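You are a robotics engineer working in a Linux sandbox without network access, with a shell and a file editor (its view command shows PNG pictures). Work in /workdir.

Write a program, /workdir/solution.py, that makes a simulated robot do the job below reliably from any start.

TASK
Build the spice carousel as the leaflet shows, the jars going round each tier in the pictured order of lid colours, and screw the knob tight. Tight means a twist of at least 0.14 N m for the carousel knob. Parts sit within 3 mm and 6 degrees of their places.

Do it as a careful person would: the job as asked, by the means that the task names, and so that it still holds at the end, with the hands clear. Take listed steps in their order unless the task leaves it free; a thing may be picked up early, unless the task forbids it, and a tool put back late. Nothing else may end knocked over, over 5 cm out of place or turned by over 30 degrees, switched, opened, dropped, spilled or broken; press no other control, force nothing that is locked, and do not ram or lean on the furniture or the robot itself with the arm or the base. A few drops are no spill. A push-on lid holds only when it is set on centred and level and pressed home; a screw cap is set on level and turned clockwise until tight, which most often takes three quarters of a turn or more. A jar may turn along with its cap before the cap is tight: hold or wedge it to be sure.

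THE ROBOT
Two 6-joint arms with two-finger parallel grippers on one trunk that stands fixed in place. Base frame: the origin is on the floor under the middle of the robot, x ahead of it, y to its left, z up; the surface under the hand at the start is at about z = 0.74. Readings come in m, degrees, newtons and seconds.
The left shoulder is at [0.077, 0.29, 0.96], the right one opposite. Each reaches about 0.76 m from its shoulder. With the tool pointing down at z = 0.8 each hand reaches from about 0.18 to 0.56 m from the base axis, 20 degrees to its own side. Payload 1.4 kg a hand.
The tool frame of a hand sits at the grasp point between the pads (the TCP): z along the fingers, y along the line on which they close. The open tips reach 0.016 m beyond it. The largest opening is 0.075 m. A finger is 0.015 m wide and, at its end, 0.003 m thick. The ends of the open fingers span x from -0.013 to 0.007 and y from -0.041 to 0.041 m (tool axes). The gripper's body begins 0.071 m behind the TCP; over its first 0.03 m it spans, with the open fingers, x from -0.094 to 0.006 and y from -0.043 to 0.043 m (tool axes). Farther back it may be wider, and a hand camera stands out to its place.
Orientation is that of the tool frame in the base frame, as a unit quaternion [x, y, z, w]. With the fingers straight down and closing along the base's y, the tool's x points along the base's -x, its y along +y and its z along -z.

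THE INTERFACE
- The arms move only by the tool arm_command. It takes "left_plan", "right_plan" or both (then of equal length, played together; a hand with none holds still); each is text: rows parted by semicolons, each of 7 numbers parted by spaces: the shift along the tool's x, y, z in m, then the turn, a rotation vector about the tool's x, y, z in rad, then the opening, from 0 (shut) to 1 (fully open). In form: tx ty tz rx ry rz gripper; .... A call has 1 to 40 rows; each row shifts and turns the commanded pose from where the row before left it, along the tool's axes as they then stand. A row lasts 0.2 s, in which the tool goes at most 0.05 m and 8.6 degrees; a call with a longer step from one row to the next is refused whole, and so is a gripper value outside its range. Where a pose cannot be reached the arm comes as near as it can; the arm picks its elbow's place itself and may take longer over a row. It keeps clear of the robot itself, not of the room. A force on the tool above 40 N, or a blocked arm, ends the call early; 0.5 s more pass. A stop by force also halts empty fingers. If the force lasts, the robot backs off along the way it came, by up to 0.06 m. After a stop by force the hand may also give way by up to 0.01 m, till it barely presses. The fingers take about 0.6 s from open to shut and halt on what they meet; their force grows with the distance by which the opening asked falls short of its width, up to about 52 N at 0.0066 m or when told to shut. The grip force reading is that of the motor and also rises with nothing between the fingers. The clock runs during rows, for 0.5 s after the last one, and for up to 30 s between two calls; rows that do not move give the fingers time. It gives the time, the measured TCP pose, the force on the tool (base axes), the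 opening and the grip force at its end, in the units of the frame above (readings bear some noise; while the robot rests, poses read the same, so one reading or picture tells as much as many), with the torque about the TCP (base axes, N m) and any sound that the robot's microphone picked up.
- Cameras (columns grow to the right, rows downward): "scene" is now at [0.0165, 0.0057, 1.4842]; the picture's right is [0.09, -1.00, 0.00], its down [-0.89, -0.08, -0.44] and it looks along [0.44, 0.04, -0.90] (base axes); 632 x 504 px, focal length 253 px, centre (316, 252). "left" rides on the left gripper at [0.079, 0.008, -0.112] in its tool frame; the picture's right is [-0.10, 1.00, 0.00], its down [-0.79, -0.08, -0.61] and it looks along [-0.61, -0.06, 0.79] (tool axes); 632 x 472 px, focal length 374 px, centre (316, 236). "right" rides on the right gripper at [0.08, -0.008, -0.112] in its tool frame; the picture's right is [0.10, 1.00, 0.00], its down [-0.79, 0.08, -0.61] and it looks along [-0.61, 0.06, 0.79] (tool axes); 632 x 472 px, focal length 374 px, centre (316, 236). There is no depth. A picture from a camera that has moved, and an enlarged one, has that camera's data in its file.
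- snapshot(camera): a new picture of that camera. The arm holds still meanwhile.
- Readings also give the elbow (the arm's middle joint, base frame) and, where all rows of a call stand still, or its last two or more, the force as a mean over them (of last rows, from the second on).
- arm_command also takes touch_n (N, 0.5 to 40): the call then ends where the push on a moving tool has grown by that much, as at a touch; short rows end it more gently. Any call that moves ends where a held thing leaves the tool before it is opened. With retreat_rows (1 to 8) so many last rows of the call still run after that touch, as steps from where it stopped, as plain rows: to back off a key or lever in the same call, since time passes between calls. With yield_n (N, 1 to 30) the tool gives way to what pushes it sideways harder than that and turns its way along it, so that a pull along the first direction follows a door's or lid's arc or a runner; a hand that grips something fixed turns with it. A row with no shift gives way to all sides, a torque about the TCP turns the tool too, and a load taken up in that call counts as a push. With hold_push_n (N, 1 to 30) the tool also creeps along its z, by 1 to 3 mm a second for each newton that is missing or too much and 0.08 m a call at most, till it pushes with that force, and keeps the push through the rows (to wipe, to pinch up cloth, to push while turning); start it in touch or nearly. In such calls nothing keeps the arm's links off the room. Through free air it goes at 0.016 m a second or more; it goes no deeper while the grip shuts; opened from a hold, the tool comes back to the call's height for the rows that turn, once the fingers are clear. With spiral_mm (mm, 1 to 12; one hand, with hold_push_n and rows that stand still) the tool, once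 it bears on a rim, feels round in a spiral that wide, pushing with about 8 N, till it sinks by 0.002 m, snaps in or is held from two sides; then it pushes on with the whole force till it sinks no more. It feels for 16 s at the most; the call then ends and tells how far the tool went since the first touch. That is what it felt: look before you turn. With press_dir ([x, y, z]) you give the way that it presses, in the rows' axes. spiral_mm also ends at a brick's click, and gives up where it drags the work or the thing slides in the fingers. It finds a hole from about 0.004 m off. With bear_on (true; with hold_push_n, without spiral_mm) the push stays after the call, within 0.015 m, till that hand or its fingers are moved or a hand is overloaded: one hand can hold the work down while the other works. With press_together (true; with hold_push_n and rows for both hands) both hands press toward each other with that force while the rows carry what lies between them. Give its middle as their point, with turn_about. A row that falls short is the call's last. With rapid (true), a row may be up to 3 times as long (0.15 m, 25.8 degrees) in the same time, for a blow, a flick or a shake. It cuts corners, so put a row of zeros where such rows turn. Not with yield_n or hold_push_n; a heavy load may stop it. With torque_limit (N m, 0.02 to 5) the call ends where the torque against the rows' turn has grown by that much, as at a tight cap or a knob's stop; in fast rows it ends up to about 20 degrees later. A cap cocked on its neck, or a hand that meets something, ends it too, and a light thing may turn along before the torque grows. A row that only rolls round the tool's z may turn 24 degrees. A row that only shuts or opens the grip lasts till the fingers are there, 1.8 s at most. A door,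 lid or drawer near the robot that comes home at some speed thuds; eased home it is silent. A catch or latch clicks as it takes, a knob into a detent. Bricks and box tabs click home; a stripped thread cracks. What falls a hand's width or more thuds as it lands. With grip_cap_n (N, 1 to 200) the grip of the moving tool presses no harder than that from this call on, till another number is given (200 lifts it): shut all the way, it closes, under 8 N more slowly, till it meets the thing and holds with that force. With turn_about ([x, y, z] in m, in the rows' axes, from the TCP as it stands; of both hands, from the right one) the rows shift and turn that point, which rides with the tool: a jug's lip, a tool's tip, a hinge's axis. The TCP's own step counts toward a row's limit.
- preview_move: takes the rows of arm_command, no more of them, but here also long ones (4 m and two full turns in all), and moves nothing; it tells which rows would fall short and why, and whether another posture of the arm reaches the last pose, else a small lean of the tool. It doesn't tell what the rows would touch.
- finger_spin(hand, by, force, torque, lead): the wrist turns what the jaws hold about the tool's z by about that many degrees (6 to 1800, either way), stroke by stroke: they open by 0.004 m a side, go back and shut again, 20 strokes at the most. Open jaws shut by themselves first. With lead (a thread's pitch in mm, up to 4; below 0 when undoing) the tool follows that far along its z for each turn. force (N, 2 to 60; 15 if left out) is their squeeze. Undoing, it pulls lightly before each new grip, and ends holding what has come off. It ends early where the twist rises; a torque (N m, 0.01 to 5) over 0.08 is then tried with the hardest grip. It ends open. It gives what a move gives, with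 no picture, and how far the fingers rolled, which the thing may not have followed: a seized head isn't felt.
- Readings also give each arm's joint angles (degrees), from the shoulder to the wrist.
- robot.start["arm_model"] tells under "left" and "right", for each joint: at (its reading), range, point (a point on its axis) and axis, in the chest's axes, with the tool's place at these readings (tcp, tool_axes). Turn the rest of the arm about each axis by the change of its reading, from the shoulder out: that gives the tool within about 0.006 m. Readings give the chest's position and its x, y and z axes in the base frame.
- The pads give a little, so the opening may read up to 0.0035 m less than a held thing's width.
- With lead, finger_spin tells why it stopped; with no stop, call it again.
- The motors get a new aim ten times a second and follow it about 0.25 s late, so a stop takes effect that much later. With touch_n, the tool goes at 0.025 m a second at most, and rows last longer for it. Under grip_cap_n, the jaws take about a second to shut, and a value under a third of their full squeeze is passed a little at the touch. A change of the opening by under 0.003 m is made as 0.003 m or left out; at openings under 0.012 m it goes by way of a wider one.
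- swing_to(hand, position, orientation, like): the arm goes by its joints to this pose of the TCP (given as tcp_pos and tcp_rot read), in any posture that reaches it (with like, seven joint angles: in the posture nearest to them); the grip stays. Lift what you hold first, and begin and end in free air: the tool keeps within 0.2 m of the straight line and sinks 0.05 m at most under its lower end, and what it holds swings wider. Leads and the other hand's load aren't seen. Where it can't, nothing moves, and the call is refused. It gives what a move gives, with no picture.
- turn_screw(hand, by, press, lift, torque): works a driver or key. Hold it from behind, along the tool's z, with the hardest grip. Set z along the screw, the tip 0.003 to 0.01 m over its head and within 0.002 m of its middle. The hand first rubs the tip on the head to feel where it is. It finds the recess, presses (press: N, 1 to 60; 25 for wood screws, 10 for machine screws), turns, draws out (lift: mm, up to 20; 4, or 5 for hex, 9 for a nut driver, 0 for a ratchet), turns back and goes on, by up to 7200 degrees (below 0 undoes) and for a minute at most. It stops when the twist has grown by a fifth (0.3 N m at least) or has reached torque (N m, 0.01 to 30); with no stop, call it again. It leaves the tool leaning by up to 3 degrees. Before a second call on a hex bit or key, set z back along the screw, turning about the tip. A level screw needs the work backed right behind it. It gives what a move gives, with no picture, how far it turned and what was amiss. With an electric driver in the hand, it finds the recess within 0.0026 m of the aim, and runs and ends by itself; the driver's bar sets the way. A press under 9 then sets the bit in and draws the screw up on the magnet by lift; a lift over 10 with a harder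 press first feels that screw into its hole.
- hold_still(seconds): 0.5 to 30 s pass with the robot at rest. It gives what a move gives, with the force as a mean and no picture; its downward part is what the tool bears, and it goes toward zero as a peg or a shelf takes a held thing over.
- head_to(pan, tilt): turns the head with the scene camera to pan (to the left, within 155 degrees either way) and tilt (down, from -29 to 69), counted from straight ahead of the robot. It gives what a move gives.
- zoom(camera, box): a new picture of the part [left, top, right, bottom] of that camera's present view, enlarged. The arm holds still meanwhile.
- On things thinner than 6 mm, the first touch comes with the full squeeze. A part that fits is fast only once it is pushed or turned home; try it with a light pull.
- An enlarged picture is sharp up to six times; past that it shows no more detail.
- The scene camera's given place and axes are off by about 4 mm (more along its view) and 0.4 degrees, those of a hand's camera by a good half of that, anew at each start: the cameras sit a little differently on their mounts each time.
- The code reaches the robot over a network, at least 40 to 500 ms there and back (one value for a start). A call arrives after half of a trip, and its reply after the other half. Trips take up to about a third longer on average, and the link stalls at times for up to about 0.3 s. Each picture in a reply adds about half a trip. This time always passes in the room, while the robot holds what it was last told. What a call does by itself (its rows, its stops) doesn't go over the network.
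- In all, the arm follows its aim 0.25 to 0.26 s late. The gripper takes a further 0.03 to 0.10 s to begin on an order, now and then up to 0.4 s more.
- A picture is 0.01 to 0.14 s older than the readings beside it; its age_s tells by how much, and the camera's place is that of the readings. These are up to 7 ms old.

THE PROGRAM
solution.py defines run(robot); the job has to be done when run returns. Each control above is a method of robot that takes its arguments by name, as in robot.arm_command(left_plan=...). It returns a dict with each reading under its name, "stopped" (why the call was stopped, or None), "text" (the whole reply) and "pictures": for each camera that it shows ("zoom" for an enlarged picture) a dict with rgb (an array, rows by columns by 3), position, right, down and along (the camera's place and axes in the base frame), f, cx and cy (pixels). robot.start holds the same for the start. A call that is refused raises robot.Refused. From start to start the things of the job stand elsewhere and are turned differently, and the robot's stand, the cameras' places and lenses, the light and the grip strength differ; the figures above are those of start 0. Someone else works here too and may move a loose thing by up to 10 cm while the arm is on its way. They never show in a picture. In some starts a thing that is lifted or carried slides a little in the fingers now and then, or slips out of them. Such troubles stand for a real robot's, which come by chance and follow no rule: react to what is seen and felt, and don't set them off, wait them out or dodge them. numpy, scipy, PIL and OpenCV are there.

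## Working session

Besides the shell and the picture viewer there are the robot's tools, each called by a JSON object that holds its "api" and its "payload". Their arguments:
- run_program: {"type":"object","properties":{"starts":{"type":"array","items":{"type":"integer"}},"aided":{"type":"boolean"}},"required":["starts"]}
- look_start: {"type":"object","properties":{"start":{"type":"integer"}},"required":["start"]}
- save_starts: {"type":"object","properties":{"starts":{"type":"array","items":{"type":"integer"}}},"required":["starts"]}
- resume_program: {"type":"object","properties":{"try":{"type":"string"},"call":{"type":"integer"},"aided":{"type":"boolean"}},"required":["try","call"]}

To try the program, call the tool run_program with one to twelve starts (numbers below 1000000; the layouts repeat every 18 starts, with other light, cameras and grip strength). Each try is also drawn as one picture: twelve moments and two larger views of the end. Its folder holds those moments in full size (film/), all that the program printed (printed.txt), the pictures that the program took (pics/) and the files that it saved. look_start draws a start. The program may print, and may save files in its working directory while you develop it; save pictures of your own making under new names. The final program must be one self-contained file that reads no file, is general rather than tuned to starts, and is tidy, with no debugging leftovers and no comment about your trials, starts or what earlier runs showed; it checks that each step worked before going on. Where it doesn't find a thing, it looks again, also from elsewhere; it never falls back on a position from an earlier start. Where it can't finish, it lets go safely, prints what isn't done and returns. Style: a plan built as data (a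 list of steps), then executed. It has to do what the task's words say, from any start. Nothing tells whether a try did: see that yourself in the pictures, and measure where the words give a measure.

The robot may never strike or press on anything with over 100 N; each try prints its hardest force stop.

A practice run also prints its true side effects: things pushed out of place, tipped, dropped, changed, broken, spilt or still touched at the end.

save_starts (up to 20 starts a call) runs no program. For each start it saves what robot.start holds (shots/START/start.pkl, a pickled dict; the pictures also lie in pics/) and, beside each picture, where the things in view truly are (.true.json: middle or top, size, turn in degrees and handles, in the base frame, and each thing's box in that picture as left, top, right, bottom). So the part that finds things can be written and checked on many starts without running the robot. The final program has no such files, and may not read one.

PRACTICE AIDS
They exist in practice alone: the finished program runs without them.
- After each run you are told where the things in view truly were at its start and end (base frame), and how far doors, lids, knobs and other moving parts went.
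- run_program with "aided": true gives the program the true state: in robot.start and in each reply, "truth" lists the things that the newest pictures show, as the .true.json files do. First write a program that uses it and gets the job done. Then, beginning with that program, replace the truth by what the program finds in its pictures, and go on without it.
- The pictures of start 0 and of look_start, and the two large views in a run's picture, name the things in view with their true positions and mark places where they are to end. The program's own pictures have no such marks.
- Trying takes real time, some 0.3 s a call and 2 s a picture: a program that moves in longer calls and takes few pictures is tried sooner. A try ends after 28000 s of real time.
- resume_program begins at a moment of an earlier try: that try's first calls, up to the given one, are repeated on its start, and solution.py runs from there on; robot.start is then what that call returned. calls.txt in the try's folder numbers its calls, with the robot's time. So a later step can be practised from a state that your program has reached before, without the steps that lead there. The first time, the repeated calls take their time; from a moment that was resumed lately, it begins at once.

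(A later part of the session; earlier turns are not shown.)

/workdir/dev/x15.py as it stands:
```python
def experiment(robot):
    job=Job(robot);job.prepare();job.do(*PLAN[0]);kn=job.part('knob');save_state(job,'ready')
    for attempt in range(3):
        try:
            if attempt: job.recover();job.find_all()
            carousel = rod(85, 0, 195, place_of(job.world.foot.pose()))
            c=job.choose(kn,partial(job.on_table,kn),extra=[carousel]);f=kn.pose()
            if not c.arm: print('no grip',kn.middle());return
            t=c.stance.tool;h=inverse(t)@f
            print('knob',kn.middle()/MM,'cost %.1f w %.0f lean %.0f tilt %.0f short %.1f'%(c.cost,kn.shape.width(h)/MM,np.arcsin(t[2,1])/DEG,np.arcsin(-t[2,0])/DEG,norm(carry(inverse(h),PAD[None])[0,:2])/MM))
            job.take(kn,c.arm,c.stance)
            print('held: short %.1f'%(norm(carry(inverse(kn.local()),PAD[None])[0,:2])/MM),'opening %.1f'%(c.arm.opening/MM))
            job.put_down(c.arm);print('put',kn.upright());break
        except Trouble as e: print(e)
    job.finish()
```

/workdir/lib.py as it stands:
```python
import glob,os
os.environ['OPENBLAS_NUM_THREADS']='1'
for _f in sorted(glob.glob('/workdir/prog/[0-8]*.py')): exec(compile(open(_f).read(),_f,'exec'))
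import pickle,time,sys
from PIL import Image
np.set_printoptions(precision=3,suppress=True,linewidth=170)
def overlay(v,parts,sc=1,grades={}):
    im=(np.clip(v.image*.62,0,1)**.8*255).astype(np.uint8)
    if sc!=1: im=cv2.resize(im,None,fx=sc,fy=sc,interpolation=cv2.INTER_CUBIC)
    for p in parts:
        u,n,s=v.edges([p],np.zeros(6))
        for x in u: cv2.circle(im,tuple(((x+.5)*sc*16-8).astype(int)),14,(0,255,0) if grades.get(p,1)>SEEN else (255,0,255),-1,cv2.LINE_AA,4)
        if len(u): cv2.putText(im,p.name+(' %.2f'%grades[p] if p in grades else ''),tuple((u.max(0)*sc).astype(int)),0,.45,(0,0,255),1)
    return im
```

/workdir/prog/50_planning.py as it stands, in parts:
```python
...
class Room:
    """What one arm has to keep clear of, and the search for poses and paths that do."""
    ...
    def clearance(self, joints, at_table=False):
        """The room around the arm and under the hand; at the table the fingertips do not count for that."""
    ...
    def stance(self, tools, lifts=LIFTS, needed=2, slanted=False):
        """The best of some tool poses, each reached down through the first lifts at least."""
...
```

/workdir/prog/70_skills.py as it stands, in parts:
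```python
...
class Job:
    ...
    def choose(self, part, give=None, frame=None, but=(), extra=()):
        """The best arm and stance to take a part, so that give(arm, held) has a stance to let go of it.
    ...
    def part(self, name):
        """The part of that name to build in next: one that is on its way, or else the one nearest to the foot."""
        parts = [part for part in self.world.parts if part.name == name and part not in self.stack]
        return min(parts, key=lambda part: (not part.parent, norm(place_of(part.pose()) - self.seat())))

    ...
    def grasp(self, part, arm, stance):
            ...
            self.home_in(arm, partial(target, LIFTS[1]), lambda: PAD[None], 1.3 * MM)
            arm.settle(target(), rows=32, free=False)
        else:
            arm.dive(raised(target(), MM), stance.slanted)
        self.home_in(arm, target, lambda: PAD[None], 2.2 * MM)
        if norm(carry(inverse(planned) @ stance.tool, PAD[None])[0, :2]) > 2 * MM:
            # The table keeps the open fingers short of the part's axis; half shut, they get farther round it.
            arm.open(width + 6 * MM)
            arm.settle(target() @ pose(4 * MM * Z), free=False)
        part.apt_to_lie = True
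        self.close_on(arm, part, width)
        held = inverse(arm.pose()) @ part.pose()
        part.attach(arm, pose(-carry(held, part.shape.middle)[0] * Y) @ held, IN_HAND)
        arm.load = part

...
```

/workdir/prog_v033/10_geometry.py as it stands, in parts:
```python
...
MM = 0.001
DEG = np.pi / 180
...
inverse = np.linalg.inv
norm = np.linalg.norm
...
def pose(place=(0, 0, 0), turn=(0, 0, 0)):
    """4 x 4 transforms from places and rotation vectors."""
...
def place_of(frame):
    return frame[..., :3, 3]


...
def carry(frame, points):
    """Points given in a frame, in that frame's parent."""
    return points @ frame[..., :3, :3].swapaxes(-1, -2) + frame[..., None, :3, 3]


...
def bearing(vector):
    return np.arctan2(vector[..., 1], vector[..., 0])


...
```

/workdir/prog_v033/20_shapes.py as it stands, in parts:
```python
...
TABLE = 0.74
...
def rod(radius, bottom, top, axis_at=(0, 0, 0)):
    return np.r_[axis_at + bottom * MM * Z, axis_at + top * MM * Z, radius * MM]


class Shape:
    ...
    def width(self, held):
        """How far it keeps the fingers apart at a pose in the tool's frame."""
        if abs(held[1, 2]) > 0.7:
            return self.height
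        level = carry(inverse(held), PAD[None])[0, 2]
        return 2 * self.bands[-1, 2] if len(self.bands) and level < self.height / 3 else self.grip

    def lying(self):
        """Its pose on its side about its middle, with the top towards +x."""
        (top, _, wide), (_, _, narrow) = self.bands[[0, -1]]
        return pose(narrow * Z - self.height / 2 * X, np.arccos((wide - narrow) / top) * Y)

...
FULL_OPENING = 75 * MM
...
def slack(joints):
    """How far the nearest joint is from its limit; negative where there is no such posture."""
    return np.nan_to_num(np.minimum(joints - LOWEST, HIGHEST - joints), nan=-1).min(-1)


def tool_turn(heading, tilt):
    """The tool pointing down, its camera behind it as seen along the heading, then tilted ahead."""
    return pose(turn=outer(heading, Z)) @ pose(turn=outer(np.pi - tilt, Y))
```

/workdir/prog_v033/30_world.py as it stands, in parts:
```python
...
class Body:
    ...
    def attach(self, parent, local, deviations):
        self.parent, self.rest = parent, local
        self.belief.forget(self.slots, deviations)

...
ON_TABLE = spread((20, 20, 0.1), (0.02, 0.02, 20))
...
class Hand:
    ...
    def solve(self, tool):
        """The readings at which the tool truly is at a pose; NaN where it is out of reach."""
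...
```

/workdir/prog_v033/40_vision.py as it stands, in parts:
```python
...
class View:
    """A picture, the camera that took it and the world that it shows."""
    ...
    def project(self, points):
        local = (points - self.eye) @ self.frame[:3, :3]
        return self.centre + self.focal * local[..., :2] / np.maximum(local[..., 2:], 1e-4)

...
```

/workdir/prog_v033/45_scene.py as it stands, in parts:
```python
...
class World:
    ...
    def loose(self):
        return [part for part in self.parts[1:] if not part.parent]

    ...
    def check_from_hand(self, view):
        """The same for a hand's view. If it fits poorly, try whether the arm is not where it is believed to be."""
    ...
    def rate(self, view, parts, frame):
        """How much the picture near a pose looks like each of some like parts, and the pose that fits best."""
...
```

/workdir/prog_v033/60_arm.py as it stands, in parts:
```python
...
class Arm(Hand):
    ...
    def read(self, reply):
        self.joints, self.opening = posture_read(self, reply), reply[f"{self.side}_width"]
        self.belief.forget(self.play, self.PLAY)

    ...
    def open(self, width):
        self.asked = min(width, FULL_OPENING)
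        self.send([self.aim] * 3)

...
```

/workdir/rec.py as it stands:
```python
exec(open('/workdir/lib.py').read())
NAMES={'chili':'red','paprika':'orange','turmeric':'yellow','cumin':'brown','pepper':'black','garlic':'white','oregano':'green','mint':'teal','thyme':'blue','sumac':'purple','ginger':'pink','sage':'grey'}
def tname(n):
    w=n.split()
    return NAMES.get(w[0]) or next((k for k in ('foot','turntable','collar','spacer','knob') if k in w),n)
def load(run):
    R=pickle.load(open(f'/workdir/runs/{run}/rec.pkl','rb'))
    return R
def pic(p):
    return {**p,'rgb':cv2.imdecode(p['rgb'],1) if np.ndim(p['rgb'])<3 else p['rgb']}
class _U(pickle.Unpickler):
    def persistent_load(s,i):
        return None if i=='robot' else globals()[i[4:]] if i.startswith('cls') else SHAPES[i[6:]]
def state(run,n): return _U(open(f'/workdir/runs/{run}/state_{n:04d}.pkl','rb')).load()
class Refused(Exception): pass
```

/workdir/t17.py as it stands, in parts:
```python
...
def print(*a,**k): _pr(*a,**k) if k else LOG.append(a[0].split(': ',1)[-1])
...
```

View /workdir/pics/m1.jpg

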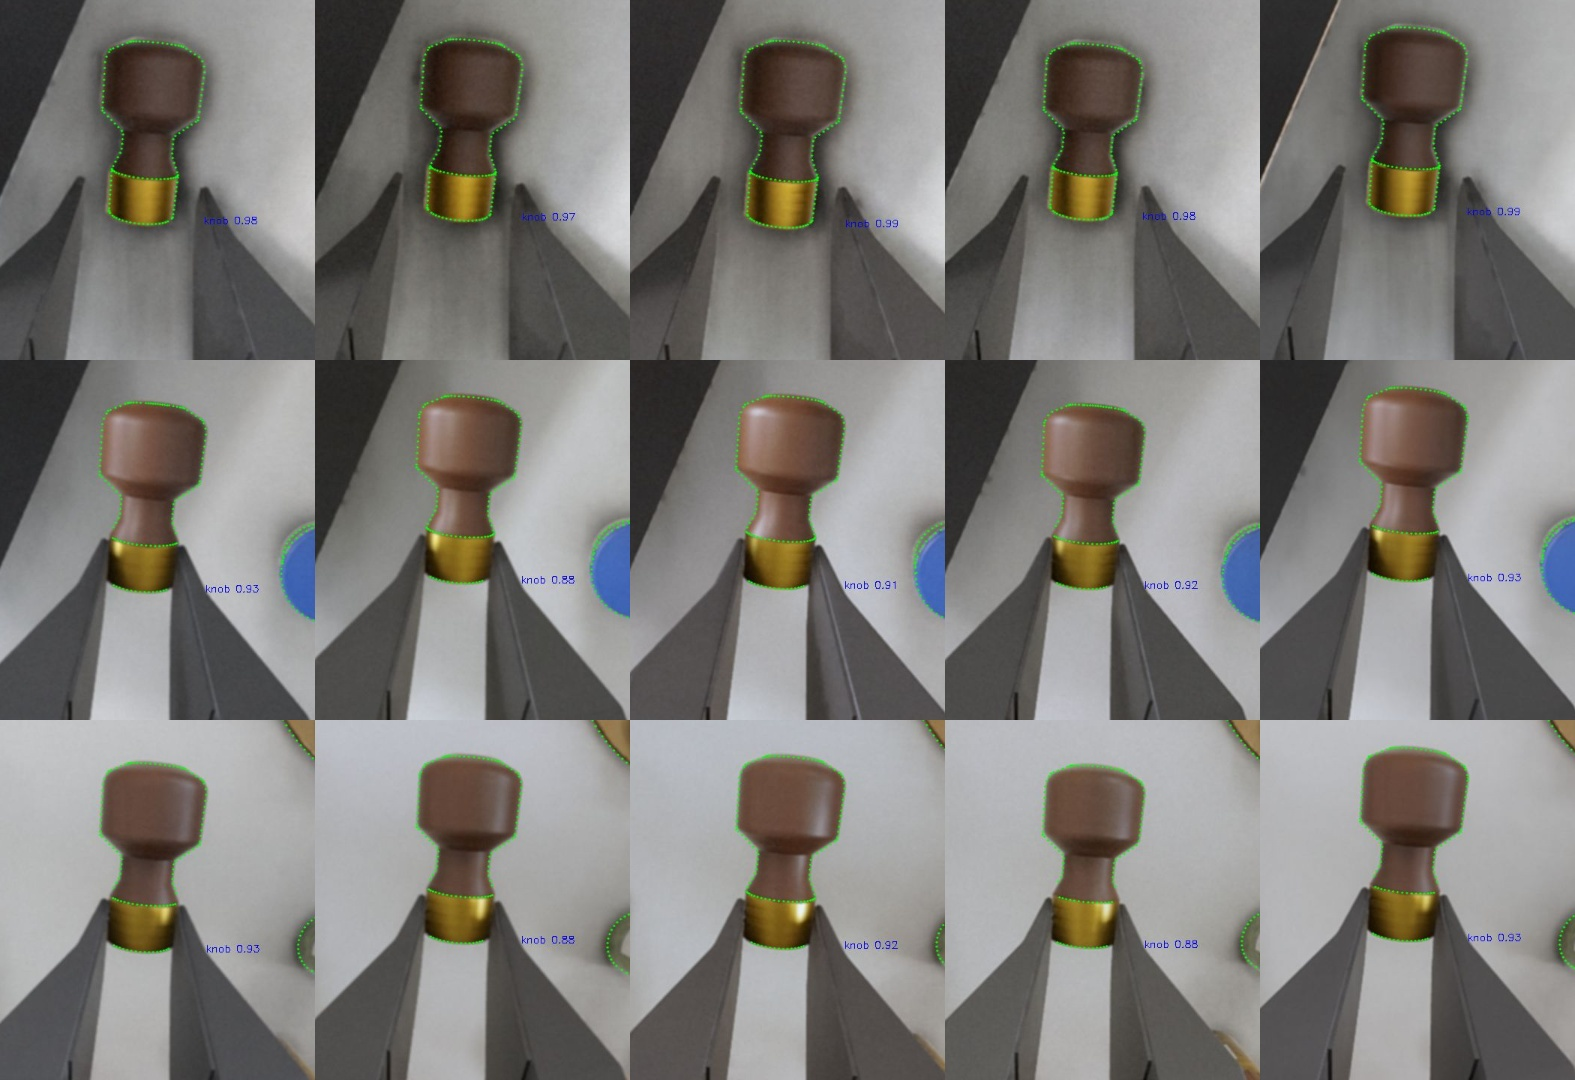

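```bash
cd /workdir && sed -n 150,290p prog/40_vision.py; cat prog/45_scene.py; grep -n "^WORKSPACE\|^WORTH\|^SEEN\|^LOST" prog/*.py
```

```text
    def calibrate(self, marks):
        fit = self.fit([marks])
        if fit.grade > SEEN:
            self.accept(fit)

    def count(self, part):
        """How many points of a part's outline are in view."""
        return len(part.outline(self, part.pose())[0])

    def align(self):
        """Bring a hand's camera into line with the outlines of all parts at rest at once."""
        parts = sorted(self.world.resting(), key=self.count, reverse=True)
        for widest, share in ((20, 0), (5, 0.03)):
            fit = self.fit(parts, widest)
            if fit:
                self.accept(fit, share)

    def align_colours(self):
        """Bring a hand's camera roughly into line with the colours of the parts on the table."""
        parts = [part for part in self.world.known() if part.upright() and not part.parent]
        points = np.vstack([carry(part.pose(), face_points(part.shape)) for part in parts])
        wanted = np.repeat([part.colours[0] for part in parts], len(points) // len(parts), 0)
        motion = motion_at(self.eye, self.camera.motion())
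        columns, rows = (np.arange(0, size, 8) for size in self.image.shape[1::-1])
        rays = carry(self.frame, 0.2 * grid((columns - self.centre[0]) / self.focal,
                                            (rows - self.centre[1]) / self.focal, (1,)))
        covered = np.any([block.hides(rays, self.eye, 2 * MM) for block in self.camera.parent.blocks()[:-2]], 0)
        free = np.pad(~covered.reshape(len(columns), len(rows)), 1)

        def score(twists):
            seen = self.project(carry(self.frame @ inverse(twisted(self.frame, twists)), points))
            tiles = (seen / 8 + 1.5).clip(0, np.array(free.shape) - 1).astype(int)
            return ((likeness(self.sample(seen), wanted) - 0.3) * free[tiles[..., 0], tiles[..., 1]]).sum(1) / 20

        twist = best_sample(score, motion @ self.world.belief.cov @ motion.T, 4000, self.world.random)
        weight = np.diag(spread(0.1, 0.02) ** -2)
        self.accept(Fit(1, 0, None, motion, weight, weight @ twist), share=0.002)

    def in_sight(self, height):
        """Which cells of the workspace are in view at some height."""
        points = cells(height)
        coarse = points[2::4, 2::4]
        shown = self.shows(coarse.reshape(-1, 3)).reshape(coarse.shape[:2])
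        return cv2.resize(shown.astype(np.float32), points.shape[1::-1])

    def standing_spots(self, shape, parts):
        """Poses at which the picture shows a top face like that of one of some parts."""
        height, inner, rim = shape.face
        image = self.colours(cells(height))
        insides = [slid(image, inner * way) for way in circle(12)]
        edge = sum(contrast(inside, slid(image, (rim + 3 * MM) * way)) ** 2
                   for inside, way in zip(insides, circle(12))) / 12
        mean = sum(insides) / 12
        even = 1 - sum(contrast(inside, mean) ** 2 for inside in insides) / 12
        places = {tuple(place) for part in parts for _, place in summits(edge * even * likeness(mean, part.colours[0]))}
        turns = np.arange(0, 60, 10) * DEG if shape is SHAPES["turntable"] else [0]
        return [pose(place, turn * Z) for place in places for turn in turns]

    def lying_spots(self, part):
        """Poses at which the picture shows the colours of a part on its side, the likeliest first."""
        shape = part.shape
        if not len(shape.bands):
            return []
        ways = circle(30)[:15 * len(shape.bands)]  # with one band, both ends look alike
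        image, in_sight, scores = self.colours(cells(shape.radius)), self.in_sight(shape.radius), 1
        for (bottom, top, _), colour in zip(shape.bands, part.colours):
            alike = cv2.blur(likeness(image, colour) * in_sight, (7, 7))
            levels = np.linspace(bottom, top, 4) - shape.height / 2
            scores = scores * np.array([sum(slid(alike, level * way) for level in levels) / 4 for way in ways])
        spots = []
        for way, sheet in zip(ways, scores):
            for score, place in summits(sheet):
                sight = self.eye - place
                parallax = shape.radius * (sight @ way) / norm(np.cross(sight, way))  # of the flank that shows
                spots.append((score, pose(place + parallax * way, bearing(way) * Z) @ shape.lying()))
        return [frame for _, frame in sorted(spots, key=lambda spot: -spot[0])]

    def resemblance(self, part, frame):
        """From 0 to 1, how well the colours that the picture has at a pose go with a part."""
        eye, shape = place_of(inverse(frame) @ self.frame), part.shape
        facing = circle(24)[circle(24) @ eye > 0.75 * norm(eye[:2])]
        patches = [(outer(np.linspace(bottom, top, 8), Z)[:, None] + radius * facing).reshape(-1, 3)
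                   for bottom, top, radius in shape.bands]
        patches = [points[~shape.rods.hides(points, eye, 0)] for points in patches]
        if frame[2, 2] > 0.7:
            patches[:1] = [face_points(shape)]
        scores = []
        for points, colour in zip(patches, part.colours):
            points = carry(frame, points)
            points = points[self.shows(points, part)]
            if len(points) >= 5:
                scores.append(likeness(np.median(self.colours(points), 0), outer(part.shades, colour)).max())
            elif not scores:
                return 0
        return np.average(scores, weights=(2, 1)[:len(scores)]) ** 0.5

    def leaflet(self):
        """The pose of the leaflet's board, and how well its drawings match there."""
        points = carry(LEAN, np.array([(0, y, z) for y, z, _ in DRAWINGS]))
        best = (0, None)
        for heading in np.arange(-16, 17, 2) * DEG:
            for x in np.arange(0.45, 0.85, 3 * MM):
                frames = pose(grid((x,), np.arange(-0.3, 0.3, 3 * MM), (TABLE,)), heading * Z)
                scores = likeness(self.colours(carry(frames, points)), [c for *_, c in DRAWINGS]).mean(1)
                best = max(best, (scores.max(), frames[scores.argmax()]), key=lambda pair: pair[0])
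        return best


def cells(height):
    """The workspace as an image of points at some height above the table."""
    xs, ys = (np.arange(*span, CELL) for span in WORKSPACE)
    return grid(xs, ys, (TABLE + height,)).reshape(len(xs), len(ys), 3)


def face_points(shape):
    return shape.face[0] * Z + shape.face[1] * circle(8)


def peaks(strength):
    """The sub-pixel offsets and the heights of the maxima of contrast rows; other heights are 0."""
    before, middle, after = strength[:, :-2], strength[:, 1:-1], strength[:, 2:]
    top = (middle >= before) & (middle > after) & (middle > 0.2)
    steps = (np.arange(middle.shape[1]) - middle.shape[1] // 2) / 2
    return steps + top * (after - before) / 4 / np.maximum(2 * middle - before - after, 1e-6), top * middle


def slid(image, shift):
    """A workspace image in which each cell holds what lies a shift away from it."""
    matrix = np.array([(1, 0, -shift[1] / CELL), (0, 1, -shift[0] / CELL)])
    return cv2.warpAffine(image, matrix, image.shape[1::-1], borderMode=cv2.BORDER_REPLICATE)


def summits(scores, count=5):
    """The scores and places of a workspace image's highest local maxima."""
    tops = np.argwhere((scores == maximum_filter(scores, 11)) & (scores > 0.01))
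    tops = tops[np.argsort(-scores[tuple(tops.T)])[:count]]
    return [(scores[tuple(top)], np.r_[np.array(WORKSPACE)[:, 0] + CELL * top, TABLE]) for top in tops]


SLIDE = spread((5, 0.2, 5), (1, 9, 1))  # of a part that gives in the fingers
WORTH = 0.3  # the least that a find has to be worth, from 0 to 1


class World:
    """The parts, the cameras and the arms as they are believed to be."""

    def __init__(self):
        self.belief, self.random = Belief(), np.random.default_rng(0)
        self.hands, self.leaflet = [], []
        self.sides = -ROOM, ROOM  # walls may stand beyond these
        self.unrest = 0  # chance in the choice of poses, so that a second attempt differs from the first
        self.bar = WORTH  # it is lowered while searches come to nothing
        names = ["foot"] + [name for action, name in PLAN if action in ("thread", "load")]
        self.parts = [Part(self.belief, name) for name in names]
        self.foot = self.parts[0]

    def known(self):
        return [part for part in self.parts if part.known]

    def missing(self):
        return [part for part in self.parts if not part.known]

    def resting(self):
        return [part for part in self.known() if part.parent not in self.hands]

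    def loose(self):
        return [part for part in self.parts[1:] if not part.parent]

    def riders(self, tier):
        return [part for part in self.parts if part.parent is tier]

    def rods(self, but=()):
        rows = [part.rods().rows for part in self.known() if part not in but]
        return Rods(np.vstack(rows) if rows else [])

    def widen(self, margin):
        """Count on room as far to the sides as the parts reach, and a margin more."""
        taken, (right, left) = self.rods().skin()[:, 1], self.sides
        self.sides = min(taken.min() - margin, right), max(taken.max() + margin, left)

    def screens(self, camera):
        """All but the parts that can stand in a camera's way."""
        solids = [PLATE, *self.leaflet]
        for hand in self.hands:
            solids += hand.blocks()[:-2] if camera.parent is hand else hand.blocks() + [hand.limbs()]
        return solids

    def is_free(self, part, frame, gap=-4 * MM):
        """Whether there is room on the table for a part at a pose."""
        middle = carry(frame, part.shape.middle)
        gaps = [norm((other.middle() - middle)[0, :2]) - other.shape.radius
                for other in self.known() if other is not part and not other.parent]
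        gaps += [board.distance(middle)[0] for board in self.leaflet]
        return min(gaps, default=1) - part.shape.radius > gap

    def check(self, view):
        """Refine the belief by all that a view shows. Returns the grades of the parts in view.

        A loose part that has gone from its place counts as missing from then on.
        """
        grades = {}
        for part in sorted(self.known(), key=view.count, reverse=True):
            fit = view.fit([part])
            if fit and fit.grade < SURE:
                fit = self.refit(view, part, fit)
            if fit:
                grades[part] = fit.grade
                if fit.grade > SEEN:
                    view.accept(fit)
                elif fit.grade < LOST and fit.count > 25 and not part.parent and part is not self.foot:
                    part.known = False
        return grades

    def check_from_hand(self, view):
        """The same for a hand's view. If it fits poorly, try whether the arm is not where it is believed to be."""
        start, offers = self.state(), []
        for steps in ([], [view.align], [view.align_colours, view.align]):
            self.restore(*start, view)
            if steps:
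                view.camera.parent.unlearn()
            for step in steps:
                step()
            grades = self.check(view)
            rated = [(grade, view.count(part) + 1) for part, grade in grades.items() if part.parent not in self.hands]
            worth = sum(grade * count for grade, count in rated) / sum(count for _, count in rated) if rated else 1
            offers.append((worth - 0.06 * bool(steps), grades, self.state()))
            if worth > SURE:
                break
        _, grades, state = max(offers, key=lambda offer: offer[0])
        self.restore(*state, view)
        return grades

    def state(self):
        return self.belief.mean.copy(), self.belief.cov.copy(), self.known()

    def restore(self, mean, cov, known, view):
        self.belief.mean, self.belief.cov = mean.copy(), cov.copy()
        for part in self.parts:
            part.known = part in known
        view.refresh()

    def refit(self, view, part, fit):
        """A better fit, if a part has slid in the fingers or has been pushed or spun."""
        parts = [part]
        if part.parent in self.hands:
            deviations = SLIDE
        elif not part.parent and not view.camera.parent:
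            deviations = spread((5, 5, 0), (0, 0, 0 if part is self.foot else 8))
        elif part.name == "turntable" and part.parent and fit.count > 60:
            deviations, parts = spread(0, (1, 1, 10)), [part, *self.riders(part)]
        else:
            return fit
        cov, narrow = self.belief.cov.copy(), view.fit(parts) or fit
        part.loosen(deviations)
        wide = view.fit(parts, widest=30)
        if wide and wide.grade > max(narrow.grade + 0.08, SEEN if part.parent else SURE):
            return wide
        self.belief.cov = cov
        return fit

    def search(self, view):
        """Look for the missing parts all over a view, whether they stand or lie."""
        for shape in sorted(SHAPES.values(), key=lambda shape: -shape.radius):
            parts = [part for part in self.missing() if part.shape is shape]
            if not parts:
                continue
            frames = [frame for frame in view.standing_spots(shape, parts) if self.is_free(parts[0], frame)]
            for part in parts:
                frames += islice((frame for frame in view.lying_spots(part) if self.is_free(part, frame)
                                  and view.shows(carry(frame, shape.middle)).all()), 12)
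            self.match(view, parts, frames)

    def match(self, view, parts, frames):
        """Deal some like parts out to the poses that look most like them."""
        shape, spots = parts[0].shape, []
        offers = [self.rate(view, parts, frame) for frame in frames]
        for worths, frame in sorted(offers, key=lambda offer: -offer[0].max()):
            apart = [norm(carry(frame, shape.middle) - carry(other, shape.middle)) for _, other in spots]
            if worths.max() > self.bar and min(apart, default=1) > 1.8 * shape.radius:
                spots.append((worths, frame))
        table = np.reshape([worths for worths, _ in spots], (-1, len(parts)))
        for i, j in zip(*linear_sum_assignment(table, maximize=True)):
            parts[j].attach(None, spots[i][1], ON_TABLE)
            fit = view.fit([parts[j]], widest=2)
            if table[i, j] > self.bar and fit and fit.grade > SEEN:
                parts[j].known = True
                view.accept(fit)

    def rate(self, view, parts, frame):
        """How much the picture near a pose looks like each of some like parts, and the pose that fits best."""
        parts[0].attach(None, frame, ON_TABLE)
        fit = view.fit(parts[:1], widest=4 * MM * view.focal / norm(place_of(frame) - view.eye))
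        if not fit or fit.grade < SEEN:
            return np.zeros(len(parts)), frame
        ray = place_of(fit.frame) - view.eye
        place = view.eye + ray * (frame[2, 3] - view.eye[2]) / ray[2]
        frame = twisted(frame, np.r_[place - place_of(frame), turn_of(fit.frame @ inverse(frame)) * Z])
        sureness = (fit.grade - 4 / fit.count) ** 3  # a short outline fits by chance more easily
        odds = [1 if frame[2, 2] > 0.7 or part.apt_to_lie else 0.6 for part in parts]
        return sureness * np.multiply(odds, [view.resemblance(part, fit.frame) for part in parts]), frame
prog/40_vision.py:4:WORKSPACE = ((0.14, 0.80), (-0.64, 0.64))
prog/40_vision.py:7:LOST, SEEN, SURE = 0.45, 0.6, 0.8  # grades: the share of its outline that a part shows
prog/45_scene.py:3:WORTH = 0.3  # the least that a find has to be worth, from 0 to 1
```

```bash
cd /workdir && cat > t87.py <<'E'
exec(open('rec.py').read())
R={r[0]:r for r in load('035_start19')};job=state('035_start19',29);w=job.world;kn=job.part('knob');L,Rt=job.arms
Rt.read(R[74][3]);L.read(R[72][3]);kn.known=False
v=View(w,Rt.camera,pic(R[75][3]['pictures']['right']));print(w.check_from_hand(v).values(),v.eye)
best=[]
for x in np.arange(.14,.2,.006):
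  for y in np.arange(-.24,-.16,.006):
    for yaw in range(120,200,15):
        f=pose((x,y,TABLE),yaw*DEG*Z)@kn.shape.lying();b=v.project(carry(f,np.array([[0,0,.008],[0,0,.03]])))
        best.append((norm(b-np.array([(1451-790,645-590),(1444-790,683-590)])*.8),x,y,yaw))
_,x,y,yaw=min(best);print(min(best))
ws,f=w.rate(v,[kn],pose((x,y,TABLE),yaw*DEG*Z)@kn.shape.lying());print(ws,carry(f,kn.shape.middle),bearing(f[:,2])/DEG)
kn.attach(None,f,ON_TABLE);kn.known=True;Image.fromarray(overlay(v,[kn],2)[:300,900:]).save('pics/m1.png')
for a in job.arms: a.joints=a.parked
others=[o for o in w.loose() if o is not kn]
def show(tag,c):
    if not c.arm: return print(tag,'none')
    t=c.stance.tool;h=inverse(t)@f
    print(tag,c.arm.side,'cost %.1f w %.0f lean %.0f'%(c.cost,kn.shape.width(h)/MM,np.arcsin(t[2,1])/DEG),'x',t[:3,0],'z',t[:3,2],c.stance.lift,c.stance.slanted)
carousel = rod(85, 0, 195, place_of(job.world.foot.pose()))
show('now',job.choose(kn));show('free',job.choose(kn,but=others));show('later',job.choose(kn,but=others,extra=[carousel]))
for lo in [(0.27, 0.12, 1.02, -140, 0),(.33,.22,.93,-140,10),(.35,.25,.92,-135,10),(.35,.25,.92,-125,20),(.36,.24,.92,-130,0),(.36,.24,.9,-140,-10),(.33,.22,.9,-150,0)]:
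    x,y,z,h,t=lo;tool=pose((x,-y,z))@tool_turn(-h*DEG,t*DEG);J=Rt.solve(tool);Rt.joints=J
    cam=Rt.camera.pose();print(lo,'slack %.0f'%(slack(J)/DEG),np.array(Room(w,Rt,FULL_OPENING,extra=[carousel]).clearance(J))/MM,place_of(cam),cam[:3,2],'sees to x',.164-(place_of(cam)[0]-.164)*.034/(place_of(cam)[2]-.79))
E
python3 t87.py
```

```text
dict_values([np.float64(0.9562199589011068), np.float64(0.9714084352144086), np.float64(0.892782349588479), np.float64(0.8070145710433487), np.float64(1.0), np.float64(0.9666081470224365), np.float64(1.0), np.float64(0.9815906187202478), np.float64(0.9573708982314365), np.float64(0.9417187790657974)]) [ 0.338 -0.165  1.135]
(np.float64(46.084069054183345), np.float64(0.15800000000000003), np.float64(-0.24), 120)
[0.] [[ 0.158 -0.24   0.755]] 119.99999999999999
now none
free none
later none
(0.27, 0.12, 1.02, -140, 0) slack 6 [ 40. 264.] [ 0.338 -0.164  1.135] [-0.504  0.347 -0.791] sees to x 0.14681398088490855
(0.33, 0.22, 0.93, -140, 10) slack -7 [ 40.    173.028] [ 0.413 -0.276  1.029] [-0.602  0.429 -0.673] sees to x 0.1286362629558575
(0.35, 0.25, 0.92, -135, 10) slack -9 [ 40.    163.028] [ 0.427 -0.313  1.019] [-0.563  0.48  -0.673] sees to x 0.12489996506728424
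(0.35, 0.25, 0.92, -125, 20) slack -6 [ 40.    162.571] [ 0.424 -0.339  1.   ] [-0.531  0.657 -0.535] sees to x 0.12192032818516349
(0.36, 0.24, 0.92, -130, 0) slack 3 [ 40. 164.] [ 0.42  -0.296  1.035] [-0.436  0.429 -0.791] sees to x 0.12851047673593885
(0.36, 0.24, 0.9, -140, -10) slack -2 [ 37.247 142.68 ] [ 0.412 -0.271  1.027] [-0.392  0.253 -0.885] sees to x 0.12842869496415235
(0.33, 0.22, 0.9, -150, 0) slack -11 [ 40. 144.] [ 0.405 -0.252  1.015] [-0.557  0.254 -0.791] sees to x 0.1275595050151787
```

```bash
cd /workdir && sed -i 's/np.arange(.14,.2,.006)/np.arange(.12,.2,.003)/; s/np.arange(-.24,-.16,.006)/np.arange(-.32,-.2,.003)/; s/range(120,200,15)/range(100,200,8)/; s/^for lo in .*/for lo in []:/' t87.py && python3 t87.py
```

```text
dict_values([np.float64(0.9562199589011068), np.float64(0.9714084352144086), np.float64(0.892782349588479), np.float64(0.8070145710433487), np.float64(1.0), np.float64(0.9666081470224365), np.float64(1.0), np.float64(0.9815906187202478), np.float64(0.9573708982314365), np.float64(0.9417187790657974)]) [ 0.338 -0.165  1.135]
(np.float64(4.007957816503993), np.float64(0.15000000000000002), np.float64(-0.26899999999999996), 148)
[0.] [[ 0.152 -0.268  0.755]] 142.6542910413215
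now none
free none
later none
```

View /workdir/pics/m1.png

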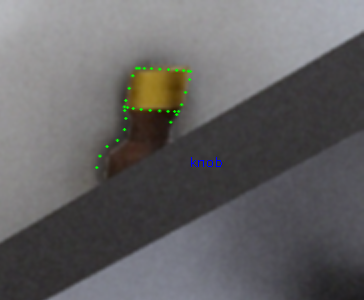

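```bash
cd /workdir && sed -i 's/arm.settle(target() @ pose(4 \* MM \* Z), free=False)/arm.settle(target() @ pose(6 * MM * Z), free=False)/' prog/70_skills.py && grep -n "pose(6 \* MM" prog/70_skills.py && ./build.sh dev/x15.py; cat /tmp/a.txt | tail -2
```

```text
377:            arm.settle(target() @ pose(6 * MM * Z), free=False)
7 | 0 | 62s | blue [ 0.568 -0.156] 14s: spin 80, pink l 1.2 t45 h-50 l90 | teal [0.695 0.247] 14s: spin 80, blue l 1.3 t40 h-100 l30
8 | 0 | 59s | knob  0s: l stroke 80 slack 41 tilt 45 | purple [0.543 0.311] 6s: spin 80, grey r 0.2 t50 h-0 l90 | blue [ 0.319 -0.327] 12s: spin 80, purple l 1.0 t45 h-90 l60 | green [ 0.394 -0.194] 17s: spin 80, blue l 1.3 t45 h-60 l90
```

{"api": "run_program", "payload": {"starts": [19,1009,1027,1045,1063]}}

```text
start 19: the program ran to its end; ended at 136 s after 52 calls; force stops 0; side effects: none; picture: runs/036_start19/film.png
truly, at the start (base frame, m): carousel foot middle [0.348, -0.006, 0.834], turned -93.0 degrees; jar turntable middle [0.468, 0.435, 0.76], turned -74.0 degrees; brass collar middle [0.268, 0.201, 0.746], turned -71.0 degrees; jar turntable middle [0.394, -0.387, 0.76], turned -69.0 degrees; brass collar middle [0.266, 0.13, 0.746], turned -100.0 degrees; spacer tube middle [0.358, 0.169, 0.765], turned 48.0 degrees; chili jar middle [0.195, 0.031, 0.774], turned -75.0 degrees; paprika jar middle [0.487, -0.053, 0.774], turned 133.0 degrees; turmeric jar middle [0.518, 0.111, 0.774], turned 148.0 degrees; cumin jar middle [0.392, -0.128, 0.774], turned 96.0 degrees; pepper jar middle [0.211, -0.061, 0.774], turned -158.0 degrees; garlic jar middle [0.223, 0.271, 0.774], turned 21.0 degrees; oregano jar middle [0.296, -0.146, 0.774], turned -93.0 degrees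; mint jar middle [0.366, 0.252, 0.774], turned -8.0 degrees; thyme jar middle [0.301, -0.225, 0.774], turned -7.0 degrees; sumac jar middle [0.296, 0.413, 0.774], turned -140.0 degrees
truly, at the end (base frame, m): carousel foot middle [0.348, -0.006, 0.834], turned -93.0 degrees; jar turntable middle [0.468, 0.435, 0.76], turned -74.0 degrees; brass collar middle [0.268, 0.201, 0.746], turned -71.0 degrees; jar turntable middle [0.394, -0.387, 0.76], turned -69.0 degrees; brass collar middle [0.266, 0.13, 0.746], turned -100.0 degrees; spacer tube middle [0.358, 0.169, 0.765], turned 48.0 degrees; chili jar middle [0.195, 0.031, 0.774], turned -75.0 degrees; paprika jar middle [0.487, -0.053, 0.774], turned 133.0 degrees; turmeric jar middle [0.518, 0.111, 0.774], turned 148.0 degrees; cumin jar middle [0.392, -0.128, 0.774], turned 96.0 degrees; pepper jar middle [0.211, -0.061, 0.774], turned -158.0 degrees; garlic jar middle [0.223, 0.271, 0.774], turned 21.0 degrees; oregano jar middle [0.296, -0.146, 0.774], turned -93.0 degrees; mint jar middle [0.366, 0.252, 0.774], turned -8.0 degrees; thyme jar middle [0.301, -0.225, 0.774], turned -7.0 degrees; sumac jar middle [0.296, 0.413, 0.774], turned -140.0 degrees
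knob [[ 180.58 -201.03  755.42]] cost 10.6 w 24 lean -20 tilt -24 short 8.8
held: short 3.5 opening 23.4
put False
calls 52 t 136.3 cpu 26

start 1009: the program ran to its end; ended at 128 s after 55 calls; force stops 0; side effects: none; picture: runs/036_start1009/film.png
truly, at the start (base frame, m): carousel foot middle [0.348, -0.006, 0.834], turned -93.0 degrees; jar turntable middle [0.468, 0.435, 0.76], turned -74.0 degrees; brass collar middle [0.268, 0.201, 0.746], turned -71.0 degrees; jar turntable middle [0.394, -0.387, 0.76], turned -69.0 degrees; brass collar middle [0.266, 0.13, 0.746], turned -100.0 degrees; spacer tube middle [0.358, 0.169, 0.765], turned 48.0 degrees; chili jar middle [0.195, 0.031, 0.774], turned -75.0 degrees; paprika jar middle [0.487, -0.053, 0.774], turned 133.0 degrees; turmeric jar middle [0.518, 0.111, 0.774], turned 148.0 degrees; cumin jar middle [0.392, -0.128, 0.774], turned 96.0 degrees; pepper jar middle [0.211, -0.061, 0.774], turned -158.0 degrees; garlic jar middle [0.223, 0.271, 0.774], turned 21.0 degrees; oregano jar middle [0.296, -0.146, 0.774], turned -93.0 degrees; mint jar middle [0.366, 0.252, 0.774], turned -8.0 degrees; thyme jar middle [0.301, -0.225, 0.774], turned -7.0 degrees; sumac jar middle [0.296, 0.413, 0.774], turned -140.0 degrees
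truly, at the end (base frame, m): carousel foot middle [0.348, -0.006, 0.834], turned -93.0 degrees; jar turntable middle [0.468, 0.435, 0.76], turned -74.0 degrees; brass collar middle [0.268, 0.201, 0.746], turned -71.0 degrees; jar turntable middle [0.394, -0.387, 0.76], turned -69.0 degrees; brass collar middle [0.266, 0.13, 0.746], turned -100.0 degrees; spacer tube middle [0.358, 0.169, 0.765], turned 48.0 degrees; chili jar middle [0.195, 0.031, 0.774], turned -75.0 degrees; paprika jar middle [0.487, -0.053, 0.774], turned 133.0 degrees; turmeric jar middle [0.518, 0.111, 0.774], turned 148.0 degrees; cumin jar middle [0.392, -0.128, 0.774], turned 96.0 degrees; pepper jar middle [0.211, -0.061, 0.774], turned -158.0 degrees; garlic jar middle [0.223, 0.271, 0.774], turned 21.0 degrees; oregano jar middle [0.296, -0.146, 0.774], turned -93.0 degrees; mint jar middle [0.366, 0.252, 0.774], turned -8.0 degrees; thyme jar middle [0.301, -0.225, 0.774], turned -7.0 degrees; sumac jar middle [0.296, 0.413, 0.774], turned -140.0 degrees
knob [[ 181.21 -195.85  755.42]] cost 10.3 w 24 lean -20 tilt -24 short 8.8
held: short 3.4 opening 23.3
put False
calls 55 t 128.2 cpu 26

start 1027: the program ran to its end; ended at 142 s after 56 calls; force stops 0; side effects: none; picture: runs/036_start1027/film.png
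truly, at the start (base frame, m): carousel foot middle [0.348, -0.007, 0.834], turned -93.0 degrees; jar turntable middle [0.468, 0.434, 0.76], turned -74.0 degrees; brass collar middle [0.268, 0.201, 0.746], turned -71.0 degrees; jar turntable middle [0.394, -0.387, 0.76], turned -69.0 degrees; brass collar middle [0.266, 0.13, 0.746], turned -100.0 degrees; spacer tube middle [0.358, 0.169, 0.765], turned 48.0 degrees; chili jar middle [0.195, 0.03, 0.774], turned -75.0 degrees; paprika jar middle [0.487, -0.053, 0.774], turned 133.0 degrees; turmeric jar middle [0.518, 0.111, 0.774], turned 148.0 degrees; cumin jar middle [0.392, -0.128, 0.774], turned 96.0 degrees; pepper jar middle [0.211, -0.061, 0.774], turned -158.0 degrees; garlic jar middle [0.223, 0.271, 0.774], turned 21.0 degrees; oregano jar middle [0.296, -0.146, 0.774], turned -93.0 degrees; mint jar middle [0.367, 0.252, 0.774], turned -8.0 degrees; thyme jar middle [0.301, -0.225, 0.774], turned -7.0 degrees; sumac jar middle [0.296, 0.413, 0.774], turned -140.0 degrees
truly, at the end (base frame, m): carousel foot middle [0.348, -0.007, 0.834], turned -93.0 degrees; jar turntable middle [0.468, 0.434, 0.76], turned -74.0 degrees; brass collar middle [0.268, 0.201, 0.746], turned -71.0 degrees; jar turntable middle [0.394, -0.387, 0.76], turned -69.0 degrees; brass collar middle [0.266, 0.13, 0.746], turned -100.0 degrees; spacer tube middle [0.358, 0.169, 0.765], turned 48.0 degrees; chili jar middle [0.195, 0.03, 0.774], turned -75.0 degrees; paprika jar middle [0.487, -0.053, 0.774], turned 133.0 degrees; turmeric jar middle [0.518, 0.111, 0.774], turned 148.0 degrees; cumin jar middle [0.392, -0.128, 0.774], turned 96.0 degrees; pepper jar middle [0.211, -0.061, 0.774], turned -158.0 degrees;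 garlic jar middle [0.223, 0.271, 0.774], turned 21.0 degrees; oregano jar middle [0.296, -0.146, 0.774], turned -93.0 degrees; mint jar middle [0.367, 0.252, 0.774], turned -8.0 degrees; thyme jar middle [0.301, -0.225, 0.774], turned -7.0 degrees; sumac jar middle [0.296, 0.413, 0.774], turned -140.0 degrees
knob [[ 181.45 -201.43  755.42]] cost 10.1 w 24 lean -20 tilt -24 short 8.8
held: short 3.2 opening 23.0
put False
calls 56 t 141.5 cpu 25

start 1045: the program ran to its end; ended at 195 s after 85 calls; force stops 0; side effects: none; picture: runs/036_start1045/film.png
truly, at the start (base frame, m): carousel foot middle [0.348, -0.007, 0.834], turned -93.0 degrees; jar turntable middle [0.468, 0.434, 0.76], turned -74.0 degrees; brass collar middle [0.268, 0.201, 0.746], turned -71.0 degrees; jar turntable middle [0.394, -0.387, 0.76], turned -69.0 degrees; brass collar middle [0.266, 0.13, 0.746], turned -100.0 degrees; spacer tube middle [0.358, 0.169, 0.765], turned 48.0 degrees; chili jar middle [0.195, 0.03, 0.774], turned -75.0 degrees; paprika jar middle [0.487, -0.053, 0.774], turned 133.0 degrees; turmeric jar middle [0.518, 0.111, 0.774], turned 148.0 degrees; cumin jar middle [0.392, -0.128, 0.774], turned 96.0 degrees; pepper jar middle [0.211, -0.061, 0.774], turned -158.0 degrees; garlic jar middle [0.223, 0.271, 0.774], turned 21.0 degrees; oregano jar middle [0.296, -0.146, 0.774], turned -93.0 degrees; mint jar middle [0.367, 0.252, 0.774], turned -8.0 degrees; thyme jar middle [0.301, -0.225, 0.774], turned -7.0 degrees; sumac jar middle [0.296, 0.413, 0.774], turned -140.0 degrees
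truly, at the end (base frame, m): carousel foot middle [0.348, -0.007, 0.834], turned -93.0 degrees; jar turntable middle [0.468, 0.434, 0.76], turned -74.0 degrees; brass collar middle [0.268, 0.201, 0.746], turned -71.0 degrees; jar turntable middle [0.394, -0.387, 0.76], turned -69.0 degrees; brass collar middle [0.266, 0.13, 0.746], turned -100.0 degrees; spacer tube middle [0.358, 0.169, 0.765], turned 48.0 degrees; chili jar middle [0.195, 0.03, 0.774], turned -75.0 degrees; paprika jar middle [0.487, -0.053, 0.774], turned 133.0 degrees; turmeric jar middle [0.518, 0.111, 0.774], turned 148.0 degrees; cumin jar middle [0.392, -0.128, 0.774], turned 96.0 degrees; pepper jar middle [0.211, -0.061, 0.774], turned -158.0 degrees; garlic jar middle [0.223, 0.271, 0.774], turned 21.0 degrees; oregano jar middle [0.296, -0.146, 0.774], turned -93.0 degrees; mint jar middle [0.367, 0.252, 0.774], turned -8.0 degrees; thyme jar middle [0.301, -0.225, 0.774], turned -7.0 degrees; sumac jar middle [0.296, 0.413, 0.774], turned -140.0 degrees
knob [[ 181.06 -205.18  755.42]] cost 10.0 w 24 lean -20 tilt -24 short 8.8
held: short 4.3 opening 23.3
put False
calls 85 t 194.8 cpu 33

start 1063: the program ran to its end; ended at 94 s after 34 calls; force stops 0; side effects: none; picture: runs/036_start1063/film.png
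truly, at the start (base frame, m): carousel foot middle [0.348, -0.006, 0.834], turned -93.0 degrees; jar turntable middle [0.468, 0.435, 0.76], turned -74.0 degrees; brass collar middle [0.268, 0.201, 0.746], turned -71.0 degrees; jar turntable middle [0.394, -0.387, 0.76], turned -69.0 degrees; brass collar middle [0.266, 0.13, 0.746], turned -100.0 degrees; spacer tube middle [0.358, 0.169, 0.765], turned 48.0 degrees; chili jar middle [0.195, 0.031, 0.774], turned -75.0 degrees; paprika jar middle [0.487, -0.053, 0.774], turned 133.0 degrees; turmeric jar middle [0.518, 0.111, 0.774], turned 148.0 degrees; cumin jar middle [0.392, -0.128, 0.774], turned 96.0 degrees; pepper jar middle [0.211, -0.061, 0.774], turned -158.0 degrees; garlic jar middle [0.223, 0.271, 0.774], turned 21.0 degrees; oregano jar middle [0.296, -0.146, 0.774], turned -93.0 degrees; mint jar middle [0.366, 0.252, 0.774], turned -8.0 degrees; thyme jar middle [0.301, -0.225, 0.774], turned -7.0 degrees; sumac jar middle [0.296, 0.413, 0.774], turned -140.0 degrees
truly, at the end (base frame, m): carousel foot middle [0.348, -0.006, 0.834], turned -93.0 degrees; jar turntable middle [0.468, 0.435, 0.76], turned -74.0 degrees; brass collar middle [0.268, 0.201, 0.746], turned -71.0 degrees; jar turntable middle [0.394, -0.387, 0.76], turned -69.0 degrees; brass collar middle [0.266, 0.13, 0.746], turned -100.0 degrees; spacer tube middle [0.358, 0.169, 0.765], turned 48.0 degrees; chili jar middle [0.195, 0.031, 0.774], turned -75.0 degrees; paprika jar middle [0.487, -0.053, 0.774], turned 133.0 degrees; turmeric jar middle [0.518, 0.111, 0.774], turned 148.0 degrees; cumin jar middle [0.392, -0.128, 0.774], turned 96.0 degrees; pepper jar middle [0.211, -0.061, 0.774], turned -158.0 degrees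; garlic jar middle [0.223, 0.271, 0.774], turned 21.0 degrees; oregano jar middle [0.296, -0.146, 0.774], turned -93.0 degrees; mint jar middle [0.366, 0.252, 0.774], turned -8.0 degrees; thyme jar middle [0.301, -0.225, 0.774], turned -7.0 degrees; sumac jar middle [0.296, 0.413, 0.774], turned -140.0 degrees
knob [[ 181.44 -200.14  755.42]] cost 9.3 w 24 lean -20 tilt -15 short 7.6
things around the knob part have been moved
no grip [[ 0.18 -0.2   0.76]]
calls 34 t 92.5 cpu 30
```

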